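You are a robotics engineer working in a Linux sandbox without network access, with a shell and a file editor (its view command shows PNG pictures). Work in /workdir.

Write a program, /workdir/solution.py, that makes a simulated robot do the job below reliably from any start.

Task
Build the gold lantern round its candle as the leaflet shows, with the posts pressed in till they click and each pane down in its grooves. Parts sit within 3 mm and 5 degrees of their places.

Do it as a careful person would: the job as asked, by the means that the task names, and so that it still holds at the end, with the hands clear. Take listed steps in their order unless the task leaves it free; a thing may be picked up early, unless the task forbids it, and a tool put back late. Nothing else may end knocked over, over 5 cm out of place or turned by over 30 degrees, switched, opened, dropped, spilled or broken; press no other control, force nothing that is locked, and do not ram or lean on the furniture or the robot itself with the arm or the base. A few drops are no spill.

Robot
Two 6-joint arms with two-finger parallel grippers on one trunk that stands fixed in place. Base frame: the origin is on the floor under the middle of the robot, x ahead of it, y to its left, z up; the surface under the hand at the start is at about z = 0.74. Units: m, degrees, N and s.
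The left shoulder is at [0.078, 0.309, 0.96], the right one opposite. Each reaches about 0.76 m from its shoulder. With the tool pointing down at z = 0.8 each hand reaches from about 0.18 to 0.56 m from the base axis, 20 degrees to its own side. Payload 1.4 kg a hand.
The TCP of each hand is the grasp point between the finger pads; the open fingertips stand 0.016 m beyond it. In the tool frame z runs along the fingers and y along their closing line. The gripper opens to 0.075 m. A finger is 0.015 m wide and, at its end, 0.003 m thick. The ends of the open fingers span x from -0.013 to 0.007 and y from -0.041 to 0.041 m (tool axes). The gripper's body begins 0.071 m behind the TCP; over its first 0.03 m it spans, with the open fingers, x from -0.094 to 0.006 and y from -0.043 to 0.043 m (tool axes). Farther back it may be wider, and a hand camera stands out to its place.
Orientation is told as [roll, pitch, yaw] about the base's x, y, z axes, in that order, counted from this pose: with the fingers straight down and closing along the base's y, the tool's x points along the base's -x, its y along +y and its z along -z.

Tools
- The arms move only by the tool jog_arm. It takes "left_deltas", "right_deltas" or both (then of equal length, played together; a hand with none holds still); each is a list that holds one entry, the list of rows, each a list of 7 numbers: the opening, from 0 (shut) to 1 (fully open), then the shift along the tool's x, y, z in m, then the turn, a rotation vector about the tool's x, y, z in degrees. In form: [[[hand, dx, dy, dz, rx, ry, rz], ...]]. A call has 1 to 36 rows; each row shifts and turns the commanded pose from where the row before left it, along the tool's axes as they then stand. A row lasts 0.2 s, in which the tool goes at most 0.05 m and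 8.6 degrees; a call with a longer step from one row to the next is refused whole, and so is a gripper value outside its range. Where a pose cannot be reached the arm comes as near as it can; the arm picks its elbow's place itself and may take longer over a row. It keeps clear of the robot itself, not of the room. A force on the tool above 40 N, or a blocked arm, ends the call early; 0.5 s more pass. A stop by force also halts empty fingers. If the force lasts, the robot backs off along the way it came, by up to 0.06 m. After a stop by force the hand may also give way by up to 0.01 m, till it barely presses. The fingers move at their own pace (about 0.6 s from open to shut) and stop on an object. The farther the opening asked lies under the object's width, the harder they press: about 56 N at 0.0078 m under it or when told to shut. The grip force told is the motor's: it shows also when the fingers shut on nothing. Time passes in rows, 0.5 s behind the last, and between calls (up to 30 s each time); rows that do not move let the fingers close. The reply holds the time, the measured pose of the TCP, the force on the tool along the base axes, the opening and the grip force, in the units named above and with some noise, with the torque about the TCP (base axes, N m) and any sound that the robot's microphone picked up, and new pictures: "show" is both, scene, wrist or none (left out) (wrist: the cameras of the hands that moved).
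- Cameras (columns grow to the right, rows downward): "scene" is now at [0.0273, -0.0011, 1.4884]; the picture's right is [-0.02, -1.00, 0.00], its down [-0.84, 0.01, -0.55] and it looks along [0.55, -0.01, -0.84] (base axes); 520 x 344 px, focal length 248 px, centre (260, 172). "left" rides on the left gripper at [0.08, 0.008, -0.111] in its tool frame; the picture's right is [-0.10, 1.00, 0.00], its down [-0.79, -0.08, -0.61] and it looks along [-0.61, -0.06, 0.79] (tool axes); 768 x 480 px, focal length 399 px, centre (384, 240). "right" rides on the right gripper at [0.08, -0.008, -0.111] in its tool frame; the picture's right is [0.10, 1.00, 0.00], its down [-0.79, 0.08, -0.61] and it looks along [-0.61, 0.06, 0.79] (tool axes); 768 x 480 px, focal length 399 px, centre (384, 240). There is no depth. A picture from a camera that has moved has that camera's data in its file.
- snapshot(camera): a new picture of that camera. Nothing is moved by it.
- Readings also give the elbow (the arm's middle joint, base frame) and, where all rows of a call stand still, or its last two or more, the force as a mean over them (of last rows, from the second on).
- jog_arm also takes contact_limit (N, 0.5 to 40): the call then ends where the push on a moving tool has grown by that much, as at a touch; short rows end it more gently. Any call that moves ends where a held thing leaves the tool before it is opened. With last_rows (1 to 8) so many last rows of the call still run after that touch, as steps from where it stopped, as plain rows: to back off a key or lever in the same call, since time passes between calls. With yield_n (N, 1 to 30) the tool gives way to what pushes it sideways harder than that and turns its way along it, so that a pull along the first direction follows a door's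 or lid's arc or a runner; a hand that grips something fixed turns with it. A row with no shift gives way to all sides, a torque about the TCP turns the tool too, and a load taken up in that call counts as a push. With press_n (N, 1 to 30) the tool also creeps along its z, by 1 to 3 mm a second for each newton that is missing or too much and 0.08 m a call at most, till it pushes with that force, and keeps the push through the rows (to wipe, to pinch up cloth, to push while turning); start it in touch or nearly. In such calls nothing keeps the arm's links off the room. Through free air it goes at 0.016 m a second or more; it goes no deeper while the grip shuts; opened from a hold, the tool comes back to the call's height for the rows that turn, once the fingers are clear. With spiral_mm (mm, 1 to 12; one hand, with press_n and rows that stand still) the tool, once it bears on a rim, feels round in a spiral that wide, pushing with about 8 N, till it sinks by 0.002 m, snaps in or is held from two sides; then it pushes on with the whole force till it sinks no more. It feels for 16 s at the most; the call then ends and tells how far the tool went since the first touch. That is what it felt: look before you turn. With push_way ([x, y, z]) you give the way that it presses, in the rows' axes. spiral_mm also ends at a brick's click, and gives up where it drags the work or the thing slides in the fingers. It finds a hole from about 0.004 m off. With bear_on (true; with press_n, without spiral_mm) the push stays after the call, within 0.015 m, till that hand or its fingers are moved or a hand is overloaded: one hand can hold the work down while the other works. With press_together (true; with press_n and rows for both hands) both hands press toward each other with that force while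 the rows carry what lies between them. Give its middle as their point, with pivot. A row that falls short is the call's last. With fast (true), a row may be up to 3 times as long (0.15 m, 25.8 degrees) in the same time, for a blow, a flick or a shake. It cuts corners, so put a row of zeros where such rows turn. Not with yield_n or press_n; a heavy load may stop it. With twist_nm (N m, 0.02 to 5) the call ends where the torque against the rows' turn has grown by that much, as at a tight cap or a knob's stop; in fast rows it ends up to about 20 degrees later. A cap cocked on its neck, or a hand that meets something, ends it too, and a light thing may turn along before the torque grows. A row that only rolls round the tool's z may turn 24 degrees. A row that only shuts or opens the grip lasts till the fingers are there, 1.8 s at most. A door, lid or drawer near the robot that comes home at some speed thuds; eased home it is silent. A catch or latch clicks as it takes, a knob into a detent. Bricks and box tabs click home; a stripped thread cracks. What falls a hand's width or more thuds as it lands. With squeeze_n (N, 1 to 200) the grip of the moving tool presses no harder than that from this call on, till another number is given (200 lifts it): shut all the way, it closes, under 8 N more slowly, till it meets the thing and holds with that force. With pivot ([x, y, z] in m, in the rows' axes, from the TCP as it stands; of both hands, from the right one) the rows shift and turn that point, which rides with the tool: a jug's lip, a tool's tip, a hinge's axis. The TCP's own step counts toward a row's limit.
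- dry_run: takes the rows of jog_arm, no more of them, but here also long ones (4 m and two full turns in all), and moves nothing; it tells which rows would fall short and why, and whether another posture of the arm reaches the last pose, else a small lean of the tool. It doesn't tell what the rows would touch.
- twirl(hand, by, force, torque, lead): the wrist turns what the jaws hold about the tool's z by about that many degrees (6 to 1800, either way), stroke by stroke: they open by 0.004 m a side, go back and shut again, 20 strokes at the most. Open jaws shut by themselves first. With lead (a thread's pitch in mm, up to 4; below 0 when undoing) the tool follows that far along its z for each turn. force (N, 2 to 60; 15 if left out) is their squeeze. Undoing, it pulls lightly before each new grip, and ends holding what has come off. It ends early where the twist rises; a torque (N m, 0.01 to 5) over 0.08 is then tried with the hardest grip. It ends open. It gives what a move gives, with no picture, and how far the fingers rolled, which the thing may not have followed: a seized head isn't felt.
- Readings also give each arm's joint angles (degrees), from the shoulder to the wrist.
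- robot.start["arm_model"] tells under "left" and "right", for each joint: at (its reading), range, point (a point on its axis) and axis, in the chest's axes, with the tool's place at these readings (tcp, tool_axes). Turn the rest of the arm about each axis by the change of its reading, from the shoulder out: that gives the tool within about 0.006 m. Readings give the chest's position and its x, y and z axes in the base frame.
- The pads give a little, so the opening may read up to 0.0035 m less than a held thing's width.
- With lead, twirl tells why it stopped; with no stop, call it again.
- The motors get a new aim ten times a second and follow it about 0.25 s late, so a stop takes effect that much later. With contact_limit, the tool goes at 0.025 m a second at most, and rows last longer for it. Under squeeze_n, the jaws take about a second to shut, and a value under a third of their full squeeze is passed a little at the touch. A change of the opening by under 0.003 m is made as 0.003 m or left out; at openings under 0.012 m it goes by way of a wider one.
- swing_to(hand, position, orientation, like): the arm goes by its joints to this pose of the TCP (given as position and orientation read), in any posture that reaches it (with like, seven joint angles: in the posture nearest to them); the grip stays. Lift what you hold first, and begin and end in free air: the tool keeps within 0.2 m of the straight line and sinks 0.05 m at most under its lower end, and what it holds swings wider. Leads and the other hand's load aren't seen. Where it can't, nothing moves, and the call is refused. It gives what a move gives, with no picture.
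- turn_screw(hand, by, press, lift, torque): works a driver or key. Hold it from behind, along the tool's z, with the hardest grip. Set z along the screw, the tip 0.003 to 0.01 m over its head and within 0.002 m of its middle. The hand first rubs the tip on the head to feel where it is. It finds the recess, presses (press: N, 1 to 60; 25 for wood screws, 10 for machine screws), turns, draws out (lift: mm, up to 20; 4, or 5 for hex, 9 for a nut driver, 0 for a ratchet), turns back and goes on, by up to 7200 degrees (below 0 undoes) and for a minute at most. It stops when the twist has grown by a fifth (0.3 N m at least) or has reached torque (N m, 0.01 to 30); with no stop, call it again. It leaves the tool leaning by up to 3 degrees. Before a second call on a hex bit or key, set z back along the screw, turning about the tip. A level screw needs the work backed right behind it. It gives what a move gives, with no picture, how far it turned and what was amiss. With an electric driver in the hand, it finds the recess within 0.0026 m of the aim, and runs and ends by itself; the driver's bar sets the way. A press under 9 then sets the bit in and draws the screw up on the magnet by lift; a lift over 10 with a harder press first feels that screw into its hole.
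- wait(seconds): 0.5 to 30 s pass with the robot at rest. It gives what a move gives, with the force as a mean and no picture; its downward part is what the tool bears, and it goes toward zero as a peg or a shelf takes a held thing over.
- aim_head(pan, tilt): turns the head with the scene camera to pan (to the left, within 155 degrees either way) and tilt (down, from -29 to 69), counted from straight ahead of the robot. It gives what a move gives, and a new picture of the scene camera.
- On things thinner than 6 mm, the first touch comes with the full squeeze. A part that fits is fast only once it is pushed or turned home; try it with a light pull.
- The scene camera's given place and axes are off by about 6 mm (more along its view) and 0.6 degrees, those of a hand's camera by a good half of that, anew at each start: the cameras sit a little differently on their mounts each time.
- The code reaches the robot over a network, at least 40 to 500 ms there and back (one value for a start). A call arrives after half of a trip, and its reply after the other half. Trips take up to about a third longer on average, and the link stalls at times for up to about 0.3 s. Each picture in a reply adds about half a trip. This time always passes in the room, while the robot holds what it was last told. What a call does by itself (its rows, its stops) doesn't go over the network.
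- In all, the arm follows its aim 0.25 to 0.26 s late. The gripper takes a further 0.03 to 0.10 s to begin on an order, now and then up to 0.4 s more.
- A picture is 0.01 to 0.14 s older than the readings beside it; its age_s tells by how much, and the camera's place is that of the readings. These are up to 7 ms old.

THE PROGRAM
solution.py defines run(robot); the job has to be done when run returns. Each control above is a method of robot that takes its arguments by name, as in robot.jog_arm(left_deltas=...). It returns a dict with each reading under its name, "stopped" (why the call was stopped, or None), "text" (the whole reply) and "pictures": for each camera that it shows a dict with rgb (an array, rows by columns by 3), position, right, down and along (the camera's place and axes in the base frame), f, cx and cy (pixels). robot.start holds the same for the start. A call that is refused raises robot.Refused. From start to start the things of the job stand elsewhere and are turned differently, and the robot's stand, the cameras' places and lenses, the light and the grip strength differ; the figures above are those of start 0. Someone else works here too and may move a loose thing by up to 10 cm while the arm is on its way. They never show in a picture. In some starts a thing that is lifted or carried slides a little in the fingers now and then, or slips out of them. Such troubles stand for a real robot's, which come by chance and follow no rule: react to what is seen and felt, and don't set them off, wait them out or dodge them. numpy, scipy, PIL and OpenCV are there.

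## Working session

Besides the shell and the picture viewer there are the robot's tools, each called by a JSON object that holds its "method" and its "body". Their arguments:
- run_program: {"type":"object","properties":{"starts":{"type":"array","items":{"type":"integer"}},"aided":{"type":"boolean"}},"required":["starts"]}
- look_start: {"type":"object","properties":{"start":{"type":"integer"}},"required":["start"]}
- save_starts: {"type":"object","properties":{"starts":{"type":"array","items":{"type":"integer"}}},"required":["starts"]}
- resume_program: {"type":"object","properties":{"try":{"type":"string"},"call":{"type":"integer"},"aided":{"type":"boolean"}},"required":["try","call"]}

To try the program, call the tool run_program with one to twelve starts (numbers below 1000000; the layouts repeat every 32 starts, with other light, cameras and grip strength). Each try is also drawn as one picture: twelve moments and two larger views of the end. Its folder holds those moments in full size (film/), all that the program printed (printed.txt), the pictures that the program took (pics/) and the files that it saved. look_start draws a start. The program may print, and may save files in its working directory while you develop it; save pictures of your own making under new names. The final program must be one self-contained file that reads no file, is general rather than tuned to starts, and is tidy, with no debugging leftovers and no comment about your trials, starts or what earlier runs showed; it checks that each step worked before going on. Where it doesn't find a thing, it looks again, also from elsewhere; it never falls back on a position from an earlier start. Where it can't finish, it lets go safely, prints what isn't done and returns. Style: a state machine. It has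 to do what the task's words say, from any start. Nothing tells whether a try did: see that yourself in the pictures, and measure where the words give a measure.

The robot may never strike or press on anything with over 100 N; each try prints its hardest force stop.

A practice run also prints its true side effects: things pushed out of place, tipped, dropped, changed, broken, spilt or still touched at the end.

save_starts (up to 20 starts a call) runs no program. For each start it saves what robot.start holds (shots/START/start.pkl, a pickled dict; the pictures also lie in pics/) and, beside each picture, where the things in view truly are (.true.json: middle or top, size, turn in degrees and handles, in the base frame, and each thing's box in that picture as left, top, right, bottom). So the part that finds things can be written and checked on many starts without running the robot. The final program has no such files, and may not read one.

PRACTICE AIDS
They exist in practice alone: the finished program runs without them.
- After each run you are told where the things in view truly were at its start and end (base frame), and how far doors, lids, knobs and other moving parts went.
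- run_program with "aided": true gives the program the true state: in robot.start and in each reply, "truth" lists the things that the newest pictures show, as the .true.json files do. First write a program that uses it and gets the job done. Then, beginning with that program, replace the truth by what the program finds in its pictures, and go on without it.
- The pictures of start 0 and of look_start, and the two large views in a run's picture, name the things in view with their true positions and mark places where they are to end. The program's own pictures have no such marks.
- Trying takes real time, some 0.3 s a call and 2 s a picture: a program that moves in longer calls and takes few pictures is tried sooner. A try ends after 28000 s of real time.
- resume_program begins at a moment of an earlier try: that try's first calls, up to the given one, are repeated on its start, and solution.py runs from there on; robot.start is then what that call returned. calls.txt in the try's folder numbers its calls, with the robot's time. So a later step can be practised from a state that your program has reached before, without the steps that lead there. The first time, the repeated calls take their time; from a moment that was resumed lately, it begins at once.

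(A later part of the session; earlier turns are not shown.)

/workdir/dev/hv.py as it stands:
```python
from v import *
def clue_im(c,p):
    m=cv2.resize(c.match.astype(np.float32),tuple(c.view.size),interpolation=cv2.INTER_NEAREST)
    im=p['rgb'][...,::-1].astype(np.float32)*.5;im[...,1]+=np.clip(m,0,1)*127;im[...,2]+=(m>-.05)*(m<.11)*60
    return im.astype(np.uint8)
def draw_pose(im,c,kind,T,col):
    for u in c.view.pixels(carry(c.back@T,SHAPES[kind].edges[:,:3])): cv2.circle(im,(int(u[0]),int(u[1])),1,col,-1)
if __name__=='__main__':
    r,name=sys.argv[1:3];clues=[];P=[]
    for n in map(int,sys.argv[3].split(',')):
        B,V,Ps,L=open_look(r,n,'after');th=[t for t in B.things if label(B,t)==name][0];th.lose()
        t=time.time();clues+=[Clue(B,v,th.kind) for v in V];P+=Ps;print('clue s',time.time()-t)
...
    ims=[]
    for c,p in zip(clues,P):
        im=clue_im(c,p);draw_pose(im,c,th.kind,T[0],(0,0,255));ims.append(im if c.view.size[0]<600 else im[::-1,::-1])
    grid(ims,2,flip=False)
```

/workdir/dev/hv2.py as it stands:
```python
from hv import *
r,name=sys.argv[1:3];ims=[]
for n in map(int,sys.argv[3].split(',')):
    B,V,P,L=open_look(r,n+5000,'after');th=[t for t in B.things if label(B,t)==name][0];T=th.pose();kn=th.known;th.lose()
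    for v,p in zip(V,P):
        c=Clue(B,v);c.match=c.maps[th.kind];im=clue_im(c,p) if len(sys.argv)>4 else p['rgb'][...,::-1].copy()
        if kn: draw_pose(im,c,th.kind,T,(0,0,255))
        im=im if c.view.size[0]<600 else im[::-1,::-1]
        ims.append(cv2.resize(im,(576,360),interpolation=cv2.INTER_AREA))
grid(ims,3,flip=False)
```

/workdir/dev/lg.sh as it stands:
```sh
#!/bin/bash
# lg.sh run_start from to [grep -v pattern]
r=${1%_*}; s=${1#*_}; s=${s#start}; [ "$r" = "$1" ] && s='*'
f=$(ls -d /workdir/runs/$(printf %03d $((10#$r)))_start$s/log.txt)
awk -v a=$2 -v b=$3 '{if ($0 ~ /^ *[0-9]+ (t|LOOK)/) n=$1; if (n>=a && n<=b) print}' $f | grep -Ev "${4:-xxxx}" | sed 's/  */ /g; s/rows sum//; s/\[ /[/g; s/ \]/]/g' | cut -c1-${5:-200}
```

```bash
cd /workdir; dev/lg.sh 026_3 112 330 "DRY|miss|settle| t[0-9]" 190 | head -120
```

```text
 113 t STATE survey
 115 LOOK s base:139/0.83 roof:45/1.00 postB:45/0.98 paneB:78/1.00 candle:13/1.00 post1:13/0.77 pane0:66/0.76 pane1:58/0.76 pane2:59/0.75 pane3:52/0.87 0.1s
 119 LOOK s base:138/0.83 roof:77/0.99 postB:77/0.97 paneB:78/0.97 candle:13/1.00 post1:38/0.68 post2:41/0.73 post3:41/0.66 pane0:66/0.74 pane1:58/0.74 pane2:59/0.75 pane3:52/0.81 0.1s
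 120 LOOK l roof:32/1.00 postB:125/1.00 post1:119/0.87 post2:103/0.97 post3:89/0.98 0.1s
 121 LOOK r base:4/1.00 paneB:52/1.00 pane0:192/0.92 pane1:120/0.85 pane2:98/0.85 pane3:90/0.76 0.1s
 121 t STATE find
 133 LOOK s l r base:359/0.90 roof:148/0.97 postB:87/0.95 paneB:87/0.99 candle:139/0.92 post1:116/0.67 post2:73/0.62 post3:47/0.57 pane0:39/0.67 pane1:34/0.91 pane2:22/0.95 pane3:58/0.74 0.3
 133 t NOTFOUND [427.67 17.53 912.41] [0.01 -0.02 1.]
 141 LOOK s l r base:387/0.86 roof:195/0.97 postB:81/0.94 paneB:115/0.99 candle:133/0.95 post1:70/0.77 post2:52/0.65 post3:58/0.72 pane0:21/0.81 pane2:40/0.85 pane3:76/0.88 0.5s
 141 t NOTFOUND [427.67 17.53 912.41] [0.01 -0.02 1.]
 149 LOOK s l r base:226/0.90 roof:193/0.98 postB:176/0.97 paneB:125/0.97 candle:14/1.00 post1:214/0.80 post2:86/0.73 post3:31/0.71 pane0:52/0.69 pane1:36/0.81 pane2:3/1.00 pane3:63/0.90 0.3
 TRY post0 0.15 239/0.18 [512.62 151.19 748.88] [0.46 0.89 -0.]
 TRY post0 0.14 234/0.20 [513.12 151.97 748.9] [-0.46 -0.89 0.]
 TRY post0 0.17 266/0.18 [510.88 127.05 748.99] [-0.49 -0.87 0.]
 TRY post0 0.14 258/0.19 [501.17 128.58 748.87] [0.45 0.89 -0.]
 TRY post0 0.15 189/0.14 [554.99 211.32 749.06] [0.65 0.76 0.]
 TRY post0 0.13 198/0.20 [556.85 212.77 748.96] [-0.63 -0.78 -0.]
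 149 t NOTFOUND [427.67 17.53 912.41] [0.01 -0.02 1.]
 157 LOOK s l r base:319/0.87 roof:200/0.97 postB:196/0.97 paneB:92/0.99 candle:38/0.97 post1:200/0.80 post2:63/0.65 post3:45/0.82 pane0:53/0.72 pane1:87/0.91 0.3s
 157 t NOTFOUND [427.67 17.53 912.41] [0.01 -0.02 1.]
 165 LOOK s l r base:230/0.89 roof:187/0.94 postB:289/0.98 paneB:66/0.85 candle:13/1.00 post1:245/0.80 post2:220/0.81 post3:189/0.84 pane0:6/1.00 pane1:6/0.50 pane2:78/0.77 pane3:22/0.73 0.6
 165 t NOTFOUND [427.67 17.53 912.41] [0.01 -0.02 1.]
 173 LOOK s l r base:211/0.64 roof:52/0.96 postB:43/1.00 paneB:262/0.97 candle:14/0.29 post1:16/0.88 post2:4/0.75 pane0:250/0.81 pane1:223/0.81 pane2:188/0.79 pane3:269/0.77 0.3s
 173 t NOTFOUND [427.67 17.53 912.41] [0.01 -0.02 1.]
 173 t TROUBLE Trouble('the post is not found')
 173 t STATE recover
 175 t STATE survey
 177 LOOK s base:138/0.75 roof:52/0.96 postB:44/1.00 paneB:75/1.00 candle:14/0.29 post1:17/0.82 post2:4/0.50 pane0:67/0.75 pane1:58/0.76 pane2:58/0.72 pane3:35/0.69 0.1s
 183 LOOK s base:138/0.75 roof:78/0.99 postB:77/0.97 paneB:79/0.99 candle:13/0.23 post1:37/0.62 post2:39/0.72 post3:40/0.65 pane0:67/0.76 pane1:58/0.84 pane2:58/0.71 pane3:52/0.81 0.1s
 184 LOOK l roof:30/1.00 postB:123/1.00 post1:120/0.85 post2:75/1.00 post3:97/0.96 0.1s
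 185 LOOK r paneB:49/0.96 pane0:191/0.95 pane1:118/0.85 pane2:107/0.79 pane3:88/0.81 0.1s
 185 t STATE find
 197 LOOK s l r base:585/0.68 roof:176/0.99 postB:55/0.98 paneB:119/0.95 post1:72/0.76 post2:14/0.57 post3:7/0.86 pane0:47/0.79 pane1:64/0.69 pane2:88/0.94 pane3:118/0.82 MISSING ['candle'] 
 TRY post0 0.25 274/0.48 [401.81 -47.01 765.02] [0.68 0.67 -0.29]
 TRY post0 0.25 305/0.83 [399.81 -44.99 763.97] [-0.65 -0.72 0.25]
 TRY post0 0.25 260/0.52 [402.76 -48.85 760.62] [-0.67 -0.7 0.26]
 TRY post0 0.25 270/0.49 [402.28 -48.42 761.28] [0.68 0.67 -0.28]
 TRY post0 0.25 301/0.75 [392.15 -53.12 767.2] [0.65 0.72 -0.25]
 TRY post0 0.25 297/0.68 [394.72 -50.32 766.03] [-0.65 -0.72 0.25]
 TRY post0 0.24 249/0.29 [415.23 -36.75 749.04] [0.48 0.88 0.]
 TRY post0 0.23 261/0.30 [417.07 -43.27 749.11] [-0.37 -0.93 0.]
 197 t FOUND [399.81 -44.99 763.97] [-0.65 -0.72 0.25]
 197 t STATE set_post
 202 LOOK r base:198/0.69 roof:112/0.97 postB:10/1.00 post0:115/0.82 MISSING ['candle'] 0.2s
 205 LOOK r base:197/0.62 roof:98/0.94 postB:9/0.89 post0:106/0.73 MISSING ['candle'] 0.3s
 210 LOOK r base:206/0.69 roof:122/0.98 post0:87/0.77 MISSING ['candle'] 0.3s
 213 LOOK r base:129/0.87 roof:13/1.00 postB:61/1.00 post0:82/0.80 MISSING ['candle'] 0.2s
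 218 LOOK r l base:402/0.83 roof:11/1.00 postB:62/1.00 paneB:32/0.97 post0:190/0.83 pane1:53/0.81 pane2:39/0.79 MISSING ['candle'] 0.5s
 220 LOOK r l base:402/0.82 roof:11/1.00 postB:60/1.00 paneB:32/0.97 post0:192/0.83 pane1:52/0.79 pane2:39/0.72 MISSING ['candle'] 0.4s
 220 t TROUBLE Trouble('the base is not seen where it should be')
 220 t STATE recover
 222 t STATE survey
 224 LOOK s base:18/0.89 postB:8/1.00 post1:23/0.65 post2:34/0.59 post3:34/0.74 pane0:1/0.00 pane1:31/0.39 pane2:65/0.75 pane3:57/0.72 MISSING ['paneB', 'pane1'] 0.3s
 230 LOOK s base:130/0.80 roof:74/0.99 postB:80/1.00 paneB:44/1.00 candle:14/0.29 post0:43/0.72 post1:37/0.73 post2:41/0.68 post3:41/0.71 pane0:49/0.73 pane1:44/0.73 pane2:18/0.61 pane3:1/1.
 231 LOOK l roof:31/1.00 postB:125/1.00 post1:118/0.85 post2:78/0.99 post3:95/0.98 0.1s
 232 LOOK r base:204/0.69 roof:119/0.98 post0:83/0.75 MISSING ['candle'] 0.3s
 232 t STATE set_post
 235 LOOK r base:128/0.90 roof:14/0.86 postB:64/0.98 post0:84/0.80 MISSING ['candle'] 0.2s
 240 LOOK r l base:419/0.79 roof:14/0.93 postB:64/0.97 paneB:69/0.99 post0:215/0.87 pane1:15/0.53 pane2:66/0.82 pane3:59/0.80 MISSING ['candle'] 0.5s
 242 LOOK r l base:420/0.78 roof:14/0.86 postB:63/0.98 paneB:69/1.00 post0:215/0.88 pane1:15/0.60 pane2:66/0.83 pane3:59/0.85 MISSING ['candle'] 0.4s
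 242 t TROUBLE Trouble('the base is not seen where it should be')
 242 t STATE recover
 244 t STATE survey
 246 LOOK s base:1/1.00 postB:27/1.00 post1:34/0.68 post2:41/0.59 post3:41/0.66 pane0:1/1.00 pane1:33/0.58 pane2:66/0.67 pane3:57/0.74 MISSING ['paneB'] 0.3s
 252 LOOK s base:127/0.77 roof:74/0.97 postB:80/0.99 paneB:44/1.00 candle:14/0.36 post0:44/0.75 post1:37/0.73 post2:41/0.66 post3:41/0.71 pane0:49/0.76 pane1:42/0.71 pane2:18/0.72 pane3:1/0.
 253 LOOK l roof:31/1.00 postB:125/1.00 post1:118/0.85 post2:79/0.97 post3:95/0.98 0.1s
 254 LOOK r roof:122/0.98 post0:84/0.71 0.1s
 254 t STATE find
 263 LOOK s l roof:27/0.96 paneB:97/0.99 post0:136/0.88 post1:18/0.67 post2:22/0.59 post3:24/0.83 pane0:90/0.80 pane1:91/0.77 pane2:16/0.62 pane3:1/0.00 0.1s
 TRY base 0.19 369/0.80 [320.43 -53.19 750.28] [0. 0. 1.]
 TRY base 0.24 369/0.79 [320.29 -53.54 750.25] [0. 0. 1.]
 TRY base 0.23 369/0.79 [320.23 -53.25 750.28] [0. 0. 1.]
 TRY base 0.22 370/0.79 [320.48 -53.21 750.27] [0. 0. 1.]
 263 t FOUND [320.29 -53.54 750.25] [0. 0. 1.]
 263 t STATE set_post
 270 t DROPPED post [432. -24.08 848.46]
 270 t TROUBLE Trouble('dropped on purpose')
 270 t STATE recover
 272 t STATE survey
 274 LOOK s base:135/0.79 roof:79/0.97 postB:77/0.99 paneB:56/1.00 candle:14/0.07 post1:38/0.68 post2:40/0.65 post3:41/0.63 pane0:64/0.73 pane1:23/0.83 pane2:26/0.88 pane3:9/0.89 0.1s
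 278 LOOK s base:135/0.80 roof:79/0.97 postB:77/0.99 paneB:78/0.99 candle:14/0.00 post1:38/0.76 post2:40/0.72 post3:41/0.68 pane0:65/0.77 pane1:59/0.78 pane2:58/0.72 pane3:52/0.73 0.1s
 279 LOOK l roof:30/1.00 postB:123/1.00 post1:122/0.88 post2:80/0.99 post3:94/0.98 0.1s
 280 LOOK r base:4/0.75 paneB:50/0.98 pane0:191/0.93 pane1:120/0.83 pane2:101/0.85 pane3:90/0.79 0.1s
 280 t STATE find
 292 LOOK s l r base:521/0.74 roof:106/0.93 postB:91/0.99 paneB:145/0.99 post1:113/0.91 post2:35/0.69 post3:41/0.73 pane0:259/0.78 pane1:222/0.72 pane2:147/0.65 pane3:10/0.80 MISSING ['candl
 TRY post0 0.25 244/0.79 [423.34 -66.31 749.28] [0.39 0.92 -0.]
 TRY post0 0.25 245/0.93 [423.38 -66.24 749.31] [-0.39 -0.92 0.]
 TRY post0 0.25 245/0.93 [423.48 -65.99 749.31] [-0.39 -0.92 0.]
 TRY post0 0.25 245/0.79 [423.47 -65.97 749.28] [0.39 0.92 -0.]
 TRY post0 0.25 244/0.79 [423.09 -66.39 749.29] [0.39 0.92 -0.]
 TRY post0 0.25 245/0.93 [423.14 -66.32 749.32] [-0.39 -0.92 0.]
 TRY post0 0.25 244/0.79 [423.34 -66.44 749.28] [0.39 0.92 -0.]
 TRY post0 0.25 245/0.93 [423.38 -66.38 749.31] [-0.39 -0.92 0.]
 292 t FOUND [423.38 -66.24 749.31] [-0.39 -0.92 0.]
 292 t STATE set_post
 292 t TROUBLE Trouble('no hand can take a post to its place')
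 292 t STATE recover
 294 t STATE survey
 296 LOOK s base:46/0.76 postB:12/1.00 paneB:51/1.00 post1:25/0.68 post2:34/0.68 post3:41/0.71 pane0:66/0.70 pane1:60/0.60 pane3:13/0.38 MISSING ['pane2'] 0.2s
 302 LOOK s base:135/0.79 roof:73/0.99 postB:82/0.99 paneB:77/0.99 candle:15/0.00 post0:52/0.65 post1:37/0.62 post2:39/0.67 post3:43/0.72 pane0:66/0.70 pane1:60/0.75 pane2:60/0.80 pane3:55/0
 303 LOOK l roof:30/0.97 postB:125/1.00 post1:120/0.86 post2:84/0.99 post3:94/0.97 0.1s
 304 LOOK r base:6/0.83 paneB:53/0.98 post0:53/0.74 pane0:191/0.95 pane1:120/0.82 pane2:103/0.84 pane3:89/0.76 0.1s
 304 t STATE set_post
 304 t TROUBLE Trouble('no hand can take a post to its place')
 304 t STATE recover
 306 t STATE survey
 308 LOOK s base:135/0.78 roof:73/0.99 postB:82/0.99 paneB:77/0.99 candle:15/0.00 post0:52/0.65 post1:37/0.65 post2:41/0.71 post3:43/0.67 pane0:66/0.77 pane1:60/0.77 pane2:60/0.80 pane3:55/0
 310 LOOK s base:135/0.78 roof:73/0.99 postB:82/0.99 paneB:77/0.99 candle:15/0.00 post0:52/0.65 post1:37/0.65 post2:41/0.66 post3:43/0.70 pane0:66/0.76 pane1:60/0.80 pane2:60/0.78 pane3:55/0
 311 LOOK l roof:29/1.00 postB:125/1.00 post1:117/0.85 post2:83/0.99 post3:98/0.96 0.1s
 312 LOOK r base:6/0.83 paneB:55/1.00 post0:53/0.81 pane0:193/0.94 pane1:121/0.87 pane2:101/0.83 pane3:91/0.77 0.1s
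 312 t STATE set_post
 312 t TROUBLE Trouble('no hand can take a post to its place')
 312 t STATE recover
 312 t STATE survey
 314 LOOK s base:135/0.79 roof:73/0.99 postB:82/0.99 paneB:77/1.00 candle:15/0.00 post0:52/0.65 post1:37/0.68 post2:41/0.66 post3:43/0.70 pane0:66/0.74 pane1:60/0.77 pane2:60/0.83 pane3:55/0
 316 LOOK s base:135/0.79 roof:73/0.99 postB:82/0.99 paneB:77/0.99 candle:15/0.00 post0:52/0.65 post1:37/0.62 post2:41/0.68 post3:43/0.72 pane0:66/0.71 pane1:60/0.75 pane2:60/0.78 pane3:55/0
 317 LOOK l roof:29/1.00 postB:125/1.00 post1:121/0.87 post2:82/0.98 post3:97/0.98 0.1s
 318 LOOK r base:6/0.67 paneB:55/1.00 post0:53/0.77 pane0:191/0.93 pane1:120/0.83 pane2:98/0.85 pane3:90/0.78 0.1s
 318 t STATE set_post
 318 t TROUBLE Trouble('no hand can take a post to its place')
```

View /workdir/runs/026_start3/film.png

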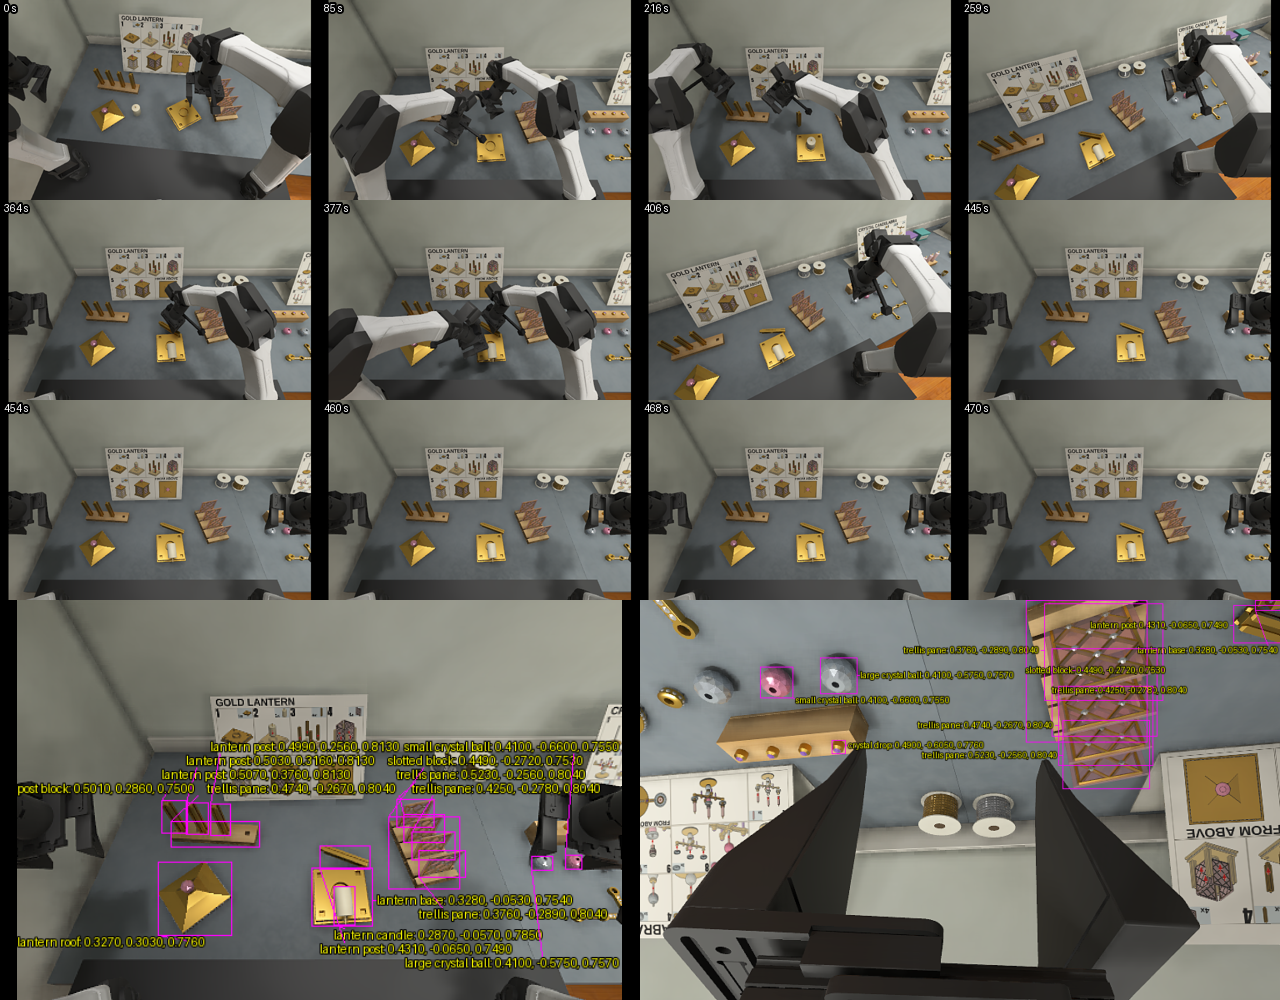

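```bash
cd /workdir/dev; python hv2.py 026_3 post0 133,165,173; dev=1; cd ..; dev/lg.sh 026_3 121 175 "DRY|miss|settle|LOOK" 170 | head -50
```

```text
 121 t STATE find
 127 t166.5 r 22  [-103.9 308.5 282.2] at [391.3 -70. 859.4] F [-0.5, -0.1, 0.8] op 0.075 
 129 t171.5 l 20  [-85.7 -349.7 254.2] at [382.3 51.3 850.1] F [0.3, 0.2, 1.9] op 0.075 
 133 t NOTFOUND [427.67 17.53 912.41] [0.01 -0.02 1.]
 135 t178.6 l 5  [-20.4 27.2 -7.3] at [408.8 59.5 867.7] F [-0.5, 1.3, 0.3] op 0.075 
 137 t179.7 r 1  [-9.9 -5.2 0.7] at [398.2 -67.6 864.6] F [-1.0, 0.6, 0.7] op 0.075 
 141 t NOTFOUND [427.67 17.53 912.41] [0.01 -0.02 1.]
 143 t188.6 l 10  [74.2 101.7 -27.8] at [429.4 184.7 850.3] F [0.5, -0.2, -0.4] op 0.075 
 145 t190.6 r 5  [-50.4 11.4 43.8] at [421.7 -3.9 870.] F [-1.3, -1.4, -1.1] op 0.075 
 TRY post0 0.15 239/0.18 [512.62 151.19 748.88] [0.46 0.89 -0.]
 TRY post0 0.14 234/0.20 [513.12 151.97 748.9] [-0.46 -0.89 0.]
 TRY post0 0.17 266/0.18 [510.88 127.05 748.99] [-0.49 -0.87 0.]
 TRY post0 0.14 258/0.19 [501.17 128.58 748.87] [0.45 0.89 -0.]
 TRY post0 0.15 189/0.14 [554.99 211.32 749.06] [0.65 0.76 0.]
 TRY post0 0.13 198/0.20 [556.85 212.77 748.96] [-0.63 -0.78 -0.]
 149 t NOTFOUND [427.67 17.53 912.41] [0.01 -0.02 1.]
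 151 t201.1 l 8  [-30.1 19.8 -9.3] at [459.5 188.3 873.6] F [-2.6, -0.2, 0.3] op 0.075 
 153 t202.2 r 1  [3. -0.2 -2.1] at [419.8 -6.2 867.4] F [-1.4, -1.9, -0.2] op 0.075 
 157 t NOTFOUND [427.67 17.53 912.41] [0.01 -0.02 1.]
 159 t212.9 l 12  [87.2 174.7 -67.4] at [513.6 384.5 918.6] F [-0.5, 0.1, 0.0] op 0.075 
 161 t214.9 r 5  [-112.5 15.6 41.9] at [465.1 98.7 907.3] F [-3.5, -3.1, 0.0] op 0.075 
 165 t NOTFOUND [427.67 17.53 912.41] [0.01 -0.02 1.]
 167 t227.8 r 18  [18.3 -206.2 -28.7] at [472.5 -135.1 893.7] F [1.0, -0.8, -0.2] op 0.075 
 169 t233.4 l 23  [-233.3 -200.7 217.6] at [506.1 -6.5 850.9] F [-0.7, 0.5, 0.1] op 0.075 
 173 t NOTFOUND [427.67 17.53 912.41] [0.01 -0.02 1.]
 173 t TROUBLE Trouble('the post is not found')
 173 t STATE recover
 174 t239.9 l 1  [-1.9 -0.1 -1.9] at [507.1 -6.8 852.8] F [1.2, -0.6, 0.2] op 0.075 
 175 t240.8 r 1  [2.7 1.4 3.] at [473. -134.9 893.9] F [1.2, 0.3, -0.1] op 0.075 
 175 t STATE survey
```

View /workdir/view/a.png

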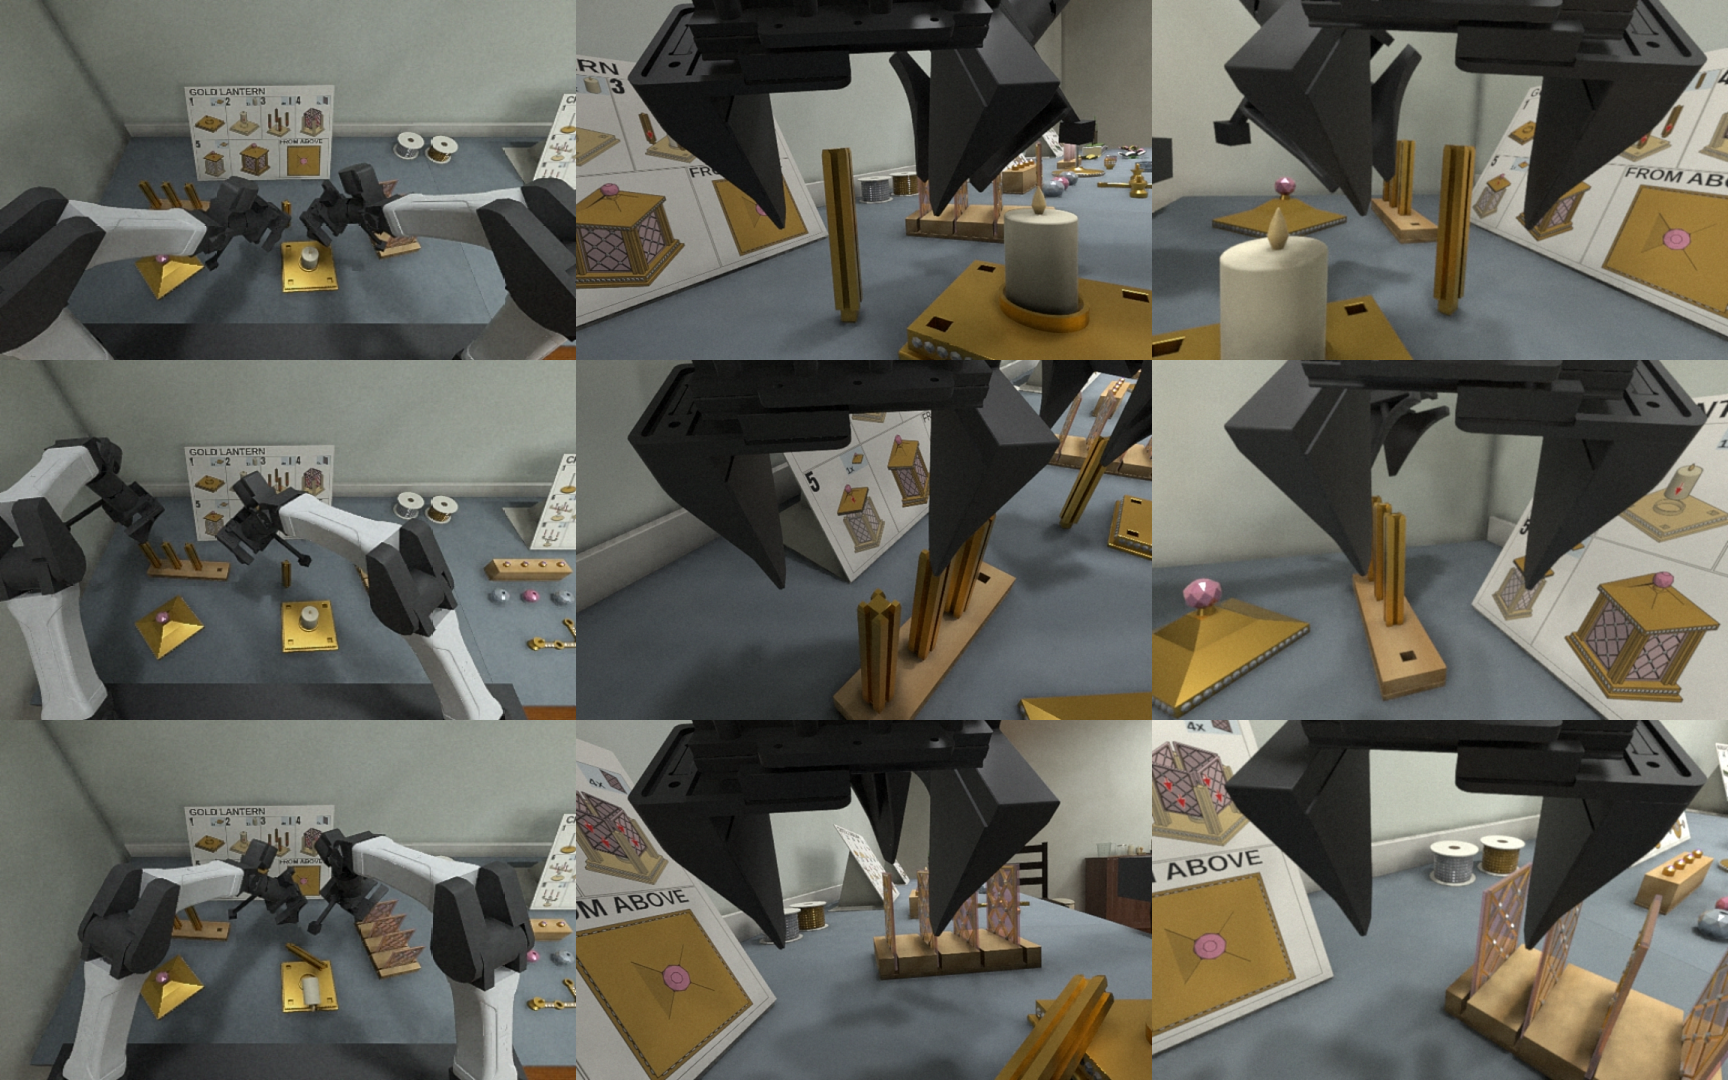

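```bash
cd /workdir; grep -l "left the tool" runs/*/log.txt; for f in $(grep -l "left the tool" runs/*/log.txt); do echo == $f; grep -v "miss \|settle\|LOOK\|SHIFT" $f | grep -B3 -m1 "left the tool" | sed 's/  */ /g' | cut -c1-210; done; ls runs | wc -l
```

```text
runs/019_start0/log.txt
runs/019_start2/log.txt
runs/023_start12/log.txt
runs/024_start5/log.txt
runs/026_start7/log.txt
== runs/019_start0/log.txt
 35 t59.4 l 1 rows sum [-0.7 -0.2 -0. ] at [466.8 77.2 790.5] F [-0.7, 0.5, 0.8] op 0.0749 
 36 t61.5 l 2 rows sum [0. 0. 0.] at [466.8 77.5 790.4] F [-0.4, 0.0, 0.6] op 0.0391 
 37 t62.9 l 3 rows sum [ -6. -1.2 -21.4] at [466.2 77.1 807.5] F [3.5, -2.1, -1.5] op 0.0391 
 39 t64.8 l 12 rows sum [ 129.1 -129.4 -63.3] at [396.4 35.6 855.8] F [1.1, -0.5, 0.8] op 0.0 stopped in row 5 (left hand): the held thing left the tool; the commanded pose is now the measured one ['stopped in 
== runs/019_start2/log.txt
 59 t78.9 l 2 rows sum [0. 0. 0.] at [556.2 89.2 853.2] F [-0.3, -0.4, -0.1] op 0.0174 
 60 t80.3 l 4 rows sum [-11.3 2.3 -27.8] at [555.4 90.2 876.5] F [-0.9, 0.0, -0.6] op 0.0174 
 62 t84.8 r 17 rows sum [ -61. -363.3 -174.7] at [ 276.5 -400.6 1032.1] F [0.8, 1.0, -0.7] op 0.075 
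 63 t93.5 l 36 rows sum [-140. -170.7 -142.9] at [ 475.6 -54.6 1029.2] F [-1.3, 0.0, -0.7] op 0.0 stopped in row 36 (left hand): the held thing left the tool; the commanded pose is now the measured one ['heard:
== runs/023_start12/log.txt
 460 t524.4 l 1 rows sum [ 0.4 -0.5 6.3] at [249.8 288.3 802. ] F [0.6, 0.9, 0.1] op 0.0598 
 461 t525.7 l 2 rows sum [0. 0. 0.] at [250.2 287.9 802. ] F [-0.8, 0.4, 0.6] op 0.0272 
 462 t527.2 l 4 rows sum [ -7.9 1.4 -21.2] at [248.1 287.4 821.4] F [-0.2, 0.2, -2.4] op 0.0272 
 465 t529.6 l 18 rows sum [-315.4 17.7 -73. ] at [289.7 283.9 906.3] F [2.0, 0.3, -0.3] op 0.0 stopped in row 5 (left hand): the held thing left the tool; the commanded pose is now the measured one ['stopped in
== runs/024_start5/log.txt
 15 t27.4 r 1 rows sum [-1. -1.3 6.9] at [ 381.3 -144.9 786.9] F [-0.3, -1.1, 0.4] op 0.0749 
 16 t29.6 r 2 rows sum [0. 0. 0.] at [ 380.6 -144.8 785.9] F [-0.9, 0.0, -0.1] op 0.0388 
 17 t31.1 r 3 rows sum [ -4.9 0.4 -21.6] at [ 379. -145.9 804.2] F [-0.2, 0.3, -1.0] op 0.0388 
 20 t34.4 r 9 rows sum [-57.3 144.8 -34.6] at [443.1 -23. 856.4] F [-1.1, -0.8, 1.1] op 0.0 stopped in row 7 (right hand): the held thing left the tool; the commanded pose is now the measured one ['stopped in r
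== runs/026_start7/log.txt
 732 t832.0 r 1 rows sum [-0.5 -0. 6.6] at [ 492.3 -391.8 846.3] F [-1.7, 0.4, 0.1] op 0.0261 
 733 t833.1 r 2 rows sum [0. 0. 0.] at [ 491.4 -392.1 846.6] F [-0.7, 0.4, 1.2] op 0.0032 
 734 t834.7 r 5 rows sum [ -9.6 1.7 -32. ] at [ 491.2 -390.8 873.2] F [-0.4, -0.3, 0.0] op 0.0032 
 737 t840.0 r 36 rows sum [ 176.6 205.4 -219.8] at [ 392.9 -206. 986.4] F [1.4, 0.0, 0.0] op 0.0 stopped in row 22 (right hand): the held thing left the tool; the commanded pose is now the measured one ['stoppe
57
```

```bash
cd /workdir; for r in runs/02[3-6]_*; do echo $r $(grep -o "MISSING \[[^]]*\]" $r/log.txt | sed "s/MISSING //; s/[]['']//g; s/, /\n/g" | sort | uniq -c | awk '{printf "%s:%s ",$2,$1}') looks $(grep -c LOOK $r/log.txt); done; cat dev/ed.py; cat dev/hv.py | head -40; cat dev/p3.py
```

```text
runs/023_start12 pane1:1 pane3:1 paneB:1 looks 104
runs/023_start14 base:1 candle:3 pane1:1 pane2:2 pane3:2 post0:1 post1:1 post3:4 postB:1 roof:1 looks 112
runs/023_start17 base:1 pane3:1 paneB:1 post1:1 post3:1 looks 108
runs/023_start2 base:3 paneB:1 looks 99
runs/023_start21 looks 88
runs/023_start26 roof:2 looks 91
runs/023_start28 pane0:1 looks 125
runs/023_start4 pane3:1 looks 102
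runs/023_start5 pane0:1 pane1:3 pane2:1 pane3:5 paneB:6 looks 117
runs/023_start9 pane3:1 roof:3 looks 102
runs/024_start17 looks 34
runs/024_start5 candle:28 pane2:1 pane3:1 paneB:1 looks 64
runs/025_start0 post0:22 roof:1 looks 86
runs/025_start7 looks 122
runs/026_start3 candle:12 pane1:1 pane2:1 paneB:2 looks 79
runs/026_start7 base:3 pane3:1 post3:3 looks 172
def sub(f,a,b):
    import glob
    f=glob.glob('/workdir/src/%s*'%f)[0] if f[:2].isdigit() else f
    s=open(f).read();assert s.count(a)==1,(f,a,s.count(a));open(f,'w').write(s.replace(a,b))
def between(f,a,b,new):
    import glob
    f=glob.glob('/workdir/src/%s*'%f)[0] if f[:2].isdigit() else f
    s=open(f).read();assert s.count(a)==1,(f,a,s.count(a));i=s.index(a);j=s.index(b,i+1) if b else len(s);open(f,'w').write(s[:i]+new+s[j:])
from v import *
def clue_im(c,p):
    m=cv2.resize(c.match.astype(np.float32),tuple(c.view.size),interpolation=cv2.INTER_NEAREST)
    im=p['rgb'][...,::-1].astype(np.float32)*.5;im[...,1]+=np.clip(m,0,1)*127;im[...,2]+=(m>-.05)*(m<.11)*60
    return im.astype(np.uint8)
def draw_pose(im,c,kind,T,col):
    for u in c.view.pixels(carry(c.back@T,SHAPES[kind].edges[:,:3])): cv2.circle(im,(int(u[0]),int(u[1])),1,col,-1)
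if __name__=='__main__':
    r,name=sys.argv[1:3];clues=[];P=[]
    for n in map(int,sys.argv[3].split(',')):
        B,V,Ps,L=open_look(r,n,'after');th=[t for t in B.things if label(B,t)==name][0];th.lose()
        t=time.time();clues+=[Clue(B,v,th.kind) for v in V];P+=Ps;print('clue s',time.time()-t)
    t=time.time();T=likeliest_poses(B,th,clues,[])[0];print('s',time.time()-t)
    for k in T[:6]: print(k[:3,3]*1000,k[:3,2],[round(float(backing(th.kind,[c],k[None])[0]),2) for c in clues])
    ims=[]
    for c,p in zip(clues,P):
        im=clue_im(c,p);draw_pose(im,c,th.kind,T[0],(0,0,255));ims.append(im if c.view.size[0]<600 else im[::-1,::-1])
    grid(ims,2,flip=False)
from load import *
rng=np.random.default_rng(0)
TIP=shift(-0.002,0,0.013)
def H(kind):
    h=HANDLING[kind]
    if kind=='post': hs=holds((0,0,.087),[0],range(40,76,5),40,TIP)+holds((0,0,.087),[0],range(-75,-39,5),-20,TIP)
    else: hs=holds((0,0,.045),[0],range(40,86,5),40)+holds((0,0,.045),[0],range(-85,-39,5),-20)
    return Handling(hs,360/len(h.turns),h.width,.06 if kind=='post' else .075,.04,.02,h.rise,h.push)
for s in (0,3,7,12):
  B=true_bench(s);B.candle.put(B.base,CANDLE_PLACE,np.zeros(6));c,T=best_site(B,[B.base,B.candle]);B.base.local=T
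  for kind in('post','candle'):
    th=B.posts[0] if kind=='post' else B.candle;h=H(kind);r=h.width/2;L=.06 if kind=='post' else .03
    places=SOCKETS if kind=='post' else [CANDLE_PLACE]
    print(s,kind,'base',T[:2,3])
    if kind=='post':
      for a in B.arms:
        for p in places:
            e=ease(a,h,T@p,B.obstacles(a,[th],other_arm=False),h.rise,h.push).max(1);print('  ',a.side,p[:2,3],e.round(1))
    for x,y in((.33,.15),(.42,.1),(.5,.05),(.45,-.15)):
        o=''
        for yaw in range(0,360,30):
            th.put(ROOM,standing(x,y,yaw,TABLE+r)@pose(rot(Y*90))@shift(z=-L),np.zeros(6))
            ob=Obstacles([(t.kind,t.pose()) for t in B.placed() if t is not th],table=False)
            if ob.gaps(moved_balls(th.pose(),BALLS[kind]))<0: o+='   x ';continue
            c,a,_=min((best_grip(B,th,T@p,B.arms,h) for p in places),key=lambda o:o[0]);o+=' %3.1f%s'%(c,a.side[0])
        print('  ',x,y,o)
    B.candle.put(B.base,CANDLE_PLACE,np.zeros(6));B.posts[0].put(B.post_block,POST_HOLES[0],np.zeros(6))
  if s==3: break
```

```bash
cd /workdir; dev/lg.sh 026_7 728 775 "DRY|miss|settle" 200 | head -50; ls runs/026_start7/state_7*
```

```text
 728 LOOK r paneB:56/0.98 pane3:91/0.86 0.1s
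 729 t829.6 r 2  [-0.5 -1.3 14.8] at [490.9 -380.8 877.9] F [-0.9, 0.3, 0.0] op 0.0261 
 730 t831.0 r 4  [-0.2 -0.3 27.6] at [491.9 -389.5 852.1] F [0.2, 0.4, 0.6] op 0.0261 
 731 LOOK r paneB:56/0.98 pane3:104/0.68 0.1s
 732 t832.0 r 1  [-0.5 -0. 6.6] at [492.3 -391.8 846.3] F [-1.7, 0.4, 0.1] op 0.0261 
 733 t833.1 r 2  [0. 0. 0.] at [491.4 -392.1 846.6] F [-0.7, 0.4, 1.2] op 0.0032 
 734 t834.7 r 5  [-9.6 1.7 -32.] at [491.2 -390.8 873.2] F [-0.4, -0.3, 0.0] op 0.0032 
 735 LOOK r paneB:54/0.98 pane3:81/0.86 0.1s
 737 t840.0 r 36  [176.6 205.4 -219.8] at [392.9 -206. 986.4] F [1.4, 0.0, 0.0] op 0.0 stopped in row 22 (right hand): the held thing left the tool; the commanded pose is now the measured one ['stoppe
 737 t TROUBLE Trouble('the right arm did not get there: stopped in row 22 (right hand): the held thing left the tool; the commanded pose is now the measured one')
 737 t STATE recover
 738 t840.8 l 1  [-0.5 -1.3 0.9] at [271.8 406.7 1034.8] F [0.2, 0.1, -0.1] op 0.0751 
 739 t841.9 r 2  [0. 0. 0.] at [393. -206.2 986.1] F [-0.6, 0.9, 0.5] op 0.02 
 739 t STATE survey
 741 LOOK s base:73/0.70 roof:64/1.00 postB:68/0.76 paneB:83/0.87 candle:13/1.00 post0:23/0.52 post1:21/0.57 post2:20/0.80 post3:20/0.75 pane0:46/0.87 pane1:7/0.71 pane2:25/0.68 0.1s
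 743 t846.1 r 11  [101.7 -203.2 -75.8] at [270.1 -398.8 1028.4] F [0.0, 0.4, 0.3] op 0.02 
 745 LOOK s base:72/0.72 roof:64/1.00 postB:67/0.78 paneB:95/0.89 candle:13/1.00 post0:23/0.61 post1:21/0.62 post2:20/0.80 post3:21/0.90 pane0:46/0.87 pane1:7/0.86 pane2:24/0.79 0.1s
 746 LOOK l roof:37/1.00 postB:139/1.00 0.1s
 747 LOOK r base:10/0.70 paneB:112/0.97 post3:39/0.95 pane2:3/1.00 0.1s
 747 t STATE find
 753 t857.4 r 18  [4. 86.1 198.] at [256.4 -293.2 845.] F [0.3, 0.1, 0.8] op 0.0745 
 755 t863.0 l 24  [-74.6 -551.6 90.5] at [162.4 -68.1 985.6] F [-0.4, 1.6, -0.4] op 0.0751 
 759 LOOK s l r base:238/0.81 roof:8/1.00 postB:63/0.95 paneB:161/0.96 candle:34/1.00 post0:214/0.89 post1:159/0.94 post2:104/0.91 post3:25/0.80 pane0:91/0.84 pane1:129/0.55 pane2:140/0.85 0.3s
 TRY pane3 0.02 398/0.50 [270.53 -196.63 742.29] [-0.25 -0.97 0.01]
 TRY pane3 0.04 511/0.82 [251.31 -210.79 741.26] [0.97 -0.25 -0.]
 TRY pane3 0.02 498/0.66 [253.49 -208.48 741.52] [-0.97 0.24 0.]
 TRY pane3 0.02 507/0.74 [251.69 -208.27 741.63] [-0.97 0.24 -0.]
 759 t FOUND [251.31 -210.79 741.26] [0.97 -0.25 -0.]
 759 t STATE set_pane
 759 t TROUBLE Trouble('no hand can take a pane to its place')
 759 t STATE recover
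 760 t869.5 l 1  [0.4 0.5 -4.4] at [161.7 -67.5 987.2] F [-0.3, 0.1, -0.5] op 0.0751 
 761 t870.2 r 1  [1.9 -2. -1.2] at [256.9 -293.8 844.5] F [-0.4, 0.0, -0.1] op 0.0745 
 761 t STATE survey
 763 LOOK s base:2/0.50 postB:37/0.92 paneB:31/0.77 pane3:65/0.57 0.1s
 765 t877.2 l 24  [106.1 543.3 -102.1] at [271.5 409.6 1037.7] F [1.1, 0.0, 0.8] op 0.0751 
 767 t881.7 r 18  [5.1 -75. -201.8] at [269.2 -398.9 1028.3] F [-0.3, -0.5, -1.8] op 0.0745 
 769 LOOK s base:72/0.75 roof:60/1.00 postB:71/0.89 paneB:89/0.89 candle:14/1.00 post0:24/0.62 post1:21/0.62 post2:21/0.81 post3:21/0.81 pane0:45/0.84 pane1:8/0.75 pane2:23/0.74 pane3:114/0.84 0.1s
 770 LOOK l roof:35/1.00 postB:138/1.00 0.1s
 771 LOOK r base:12/0.58 paneB:115/0.98 post3:44/0.98 pane2:7/1.00 0.1s
 771 t STATE set_pane
 771 t TROUBLE Trouble('no hand can take a pane to its place')
 771 t STATE recover
 772 t884.1 l 1  [-2.9 -0.4 -0.4] at [271.5 409.8 1038.1] F [-0.9, -0.9, -0.8] op 0.0751 
 772 t STATE survey
 774 LOOK s base:71/0.73 roof:60/1.00 postB:71/0.86 paneB:89/0.88 candle:14/1.00 post0:24/0.62 post1:21/0.62 post2:21/0.86 post3:21/0.81 pane0:45/0.84 pane1:8/0.75 pane2:23/0.78 pane3:113/0.83 0.1s
runs/026_start7/state_723.pkl
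runs/026_start7/state_737.pkl
runs/026_start7/state_739.pkl
runs/026_start7/state_747.pkl
runs/026_start7/state_759.pkl
runs/026_start7/state_761.pkl
runs/026_start7/state_771.pkl
runs/026_start7/state_772.pkl
runs/026_start7/state_778.pkl
runs/026_start7/state_784.pkl
runs/026_start7/state_790.pkl
runs/026_start7/state_796.pkl
```

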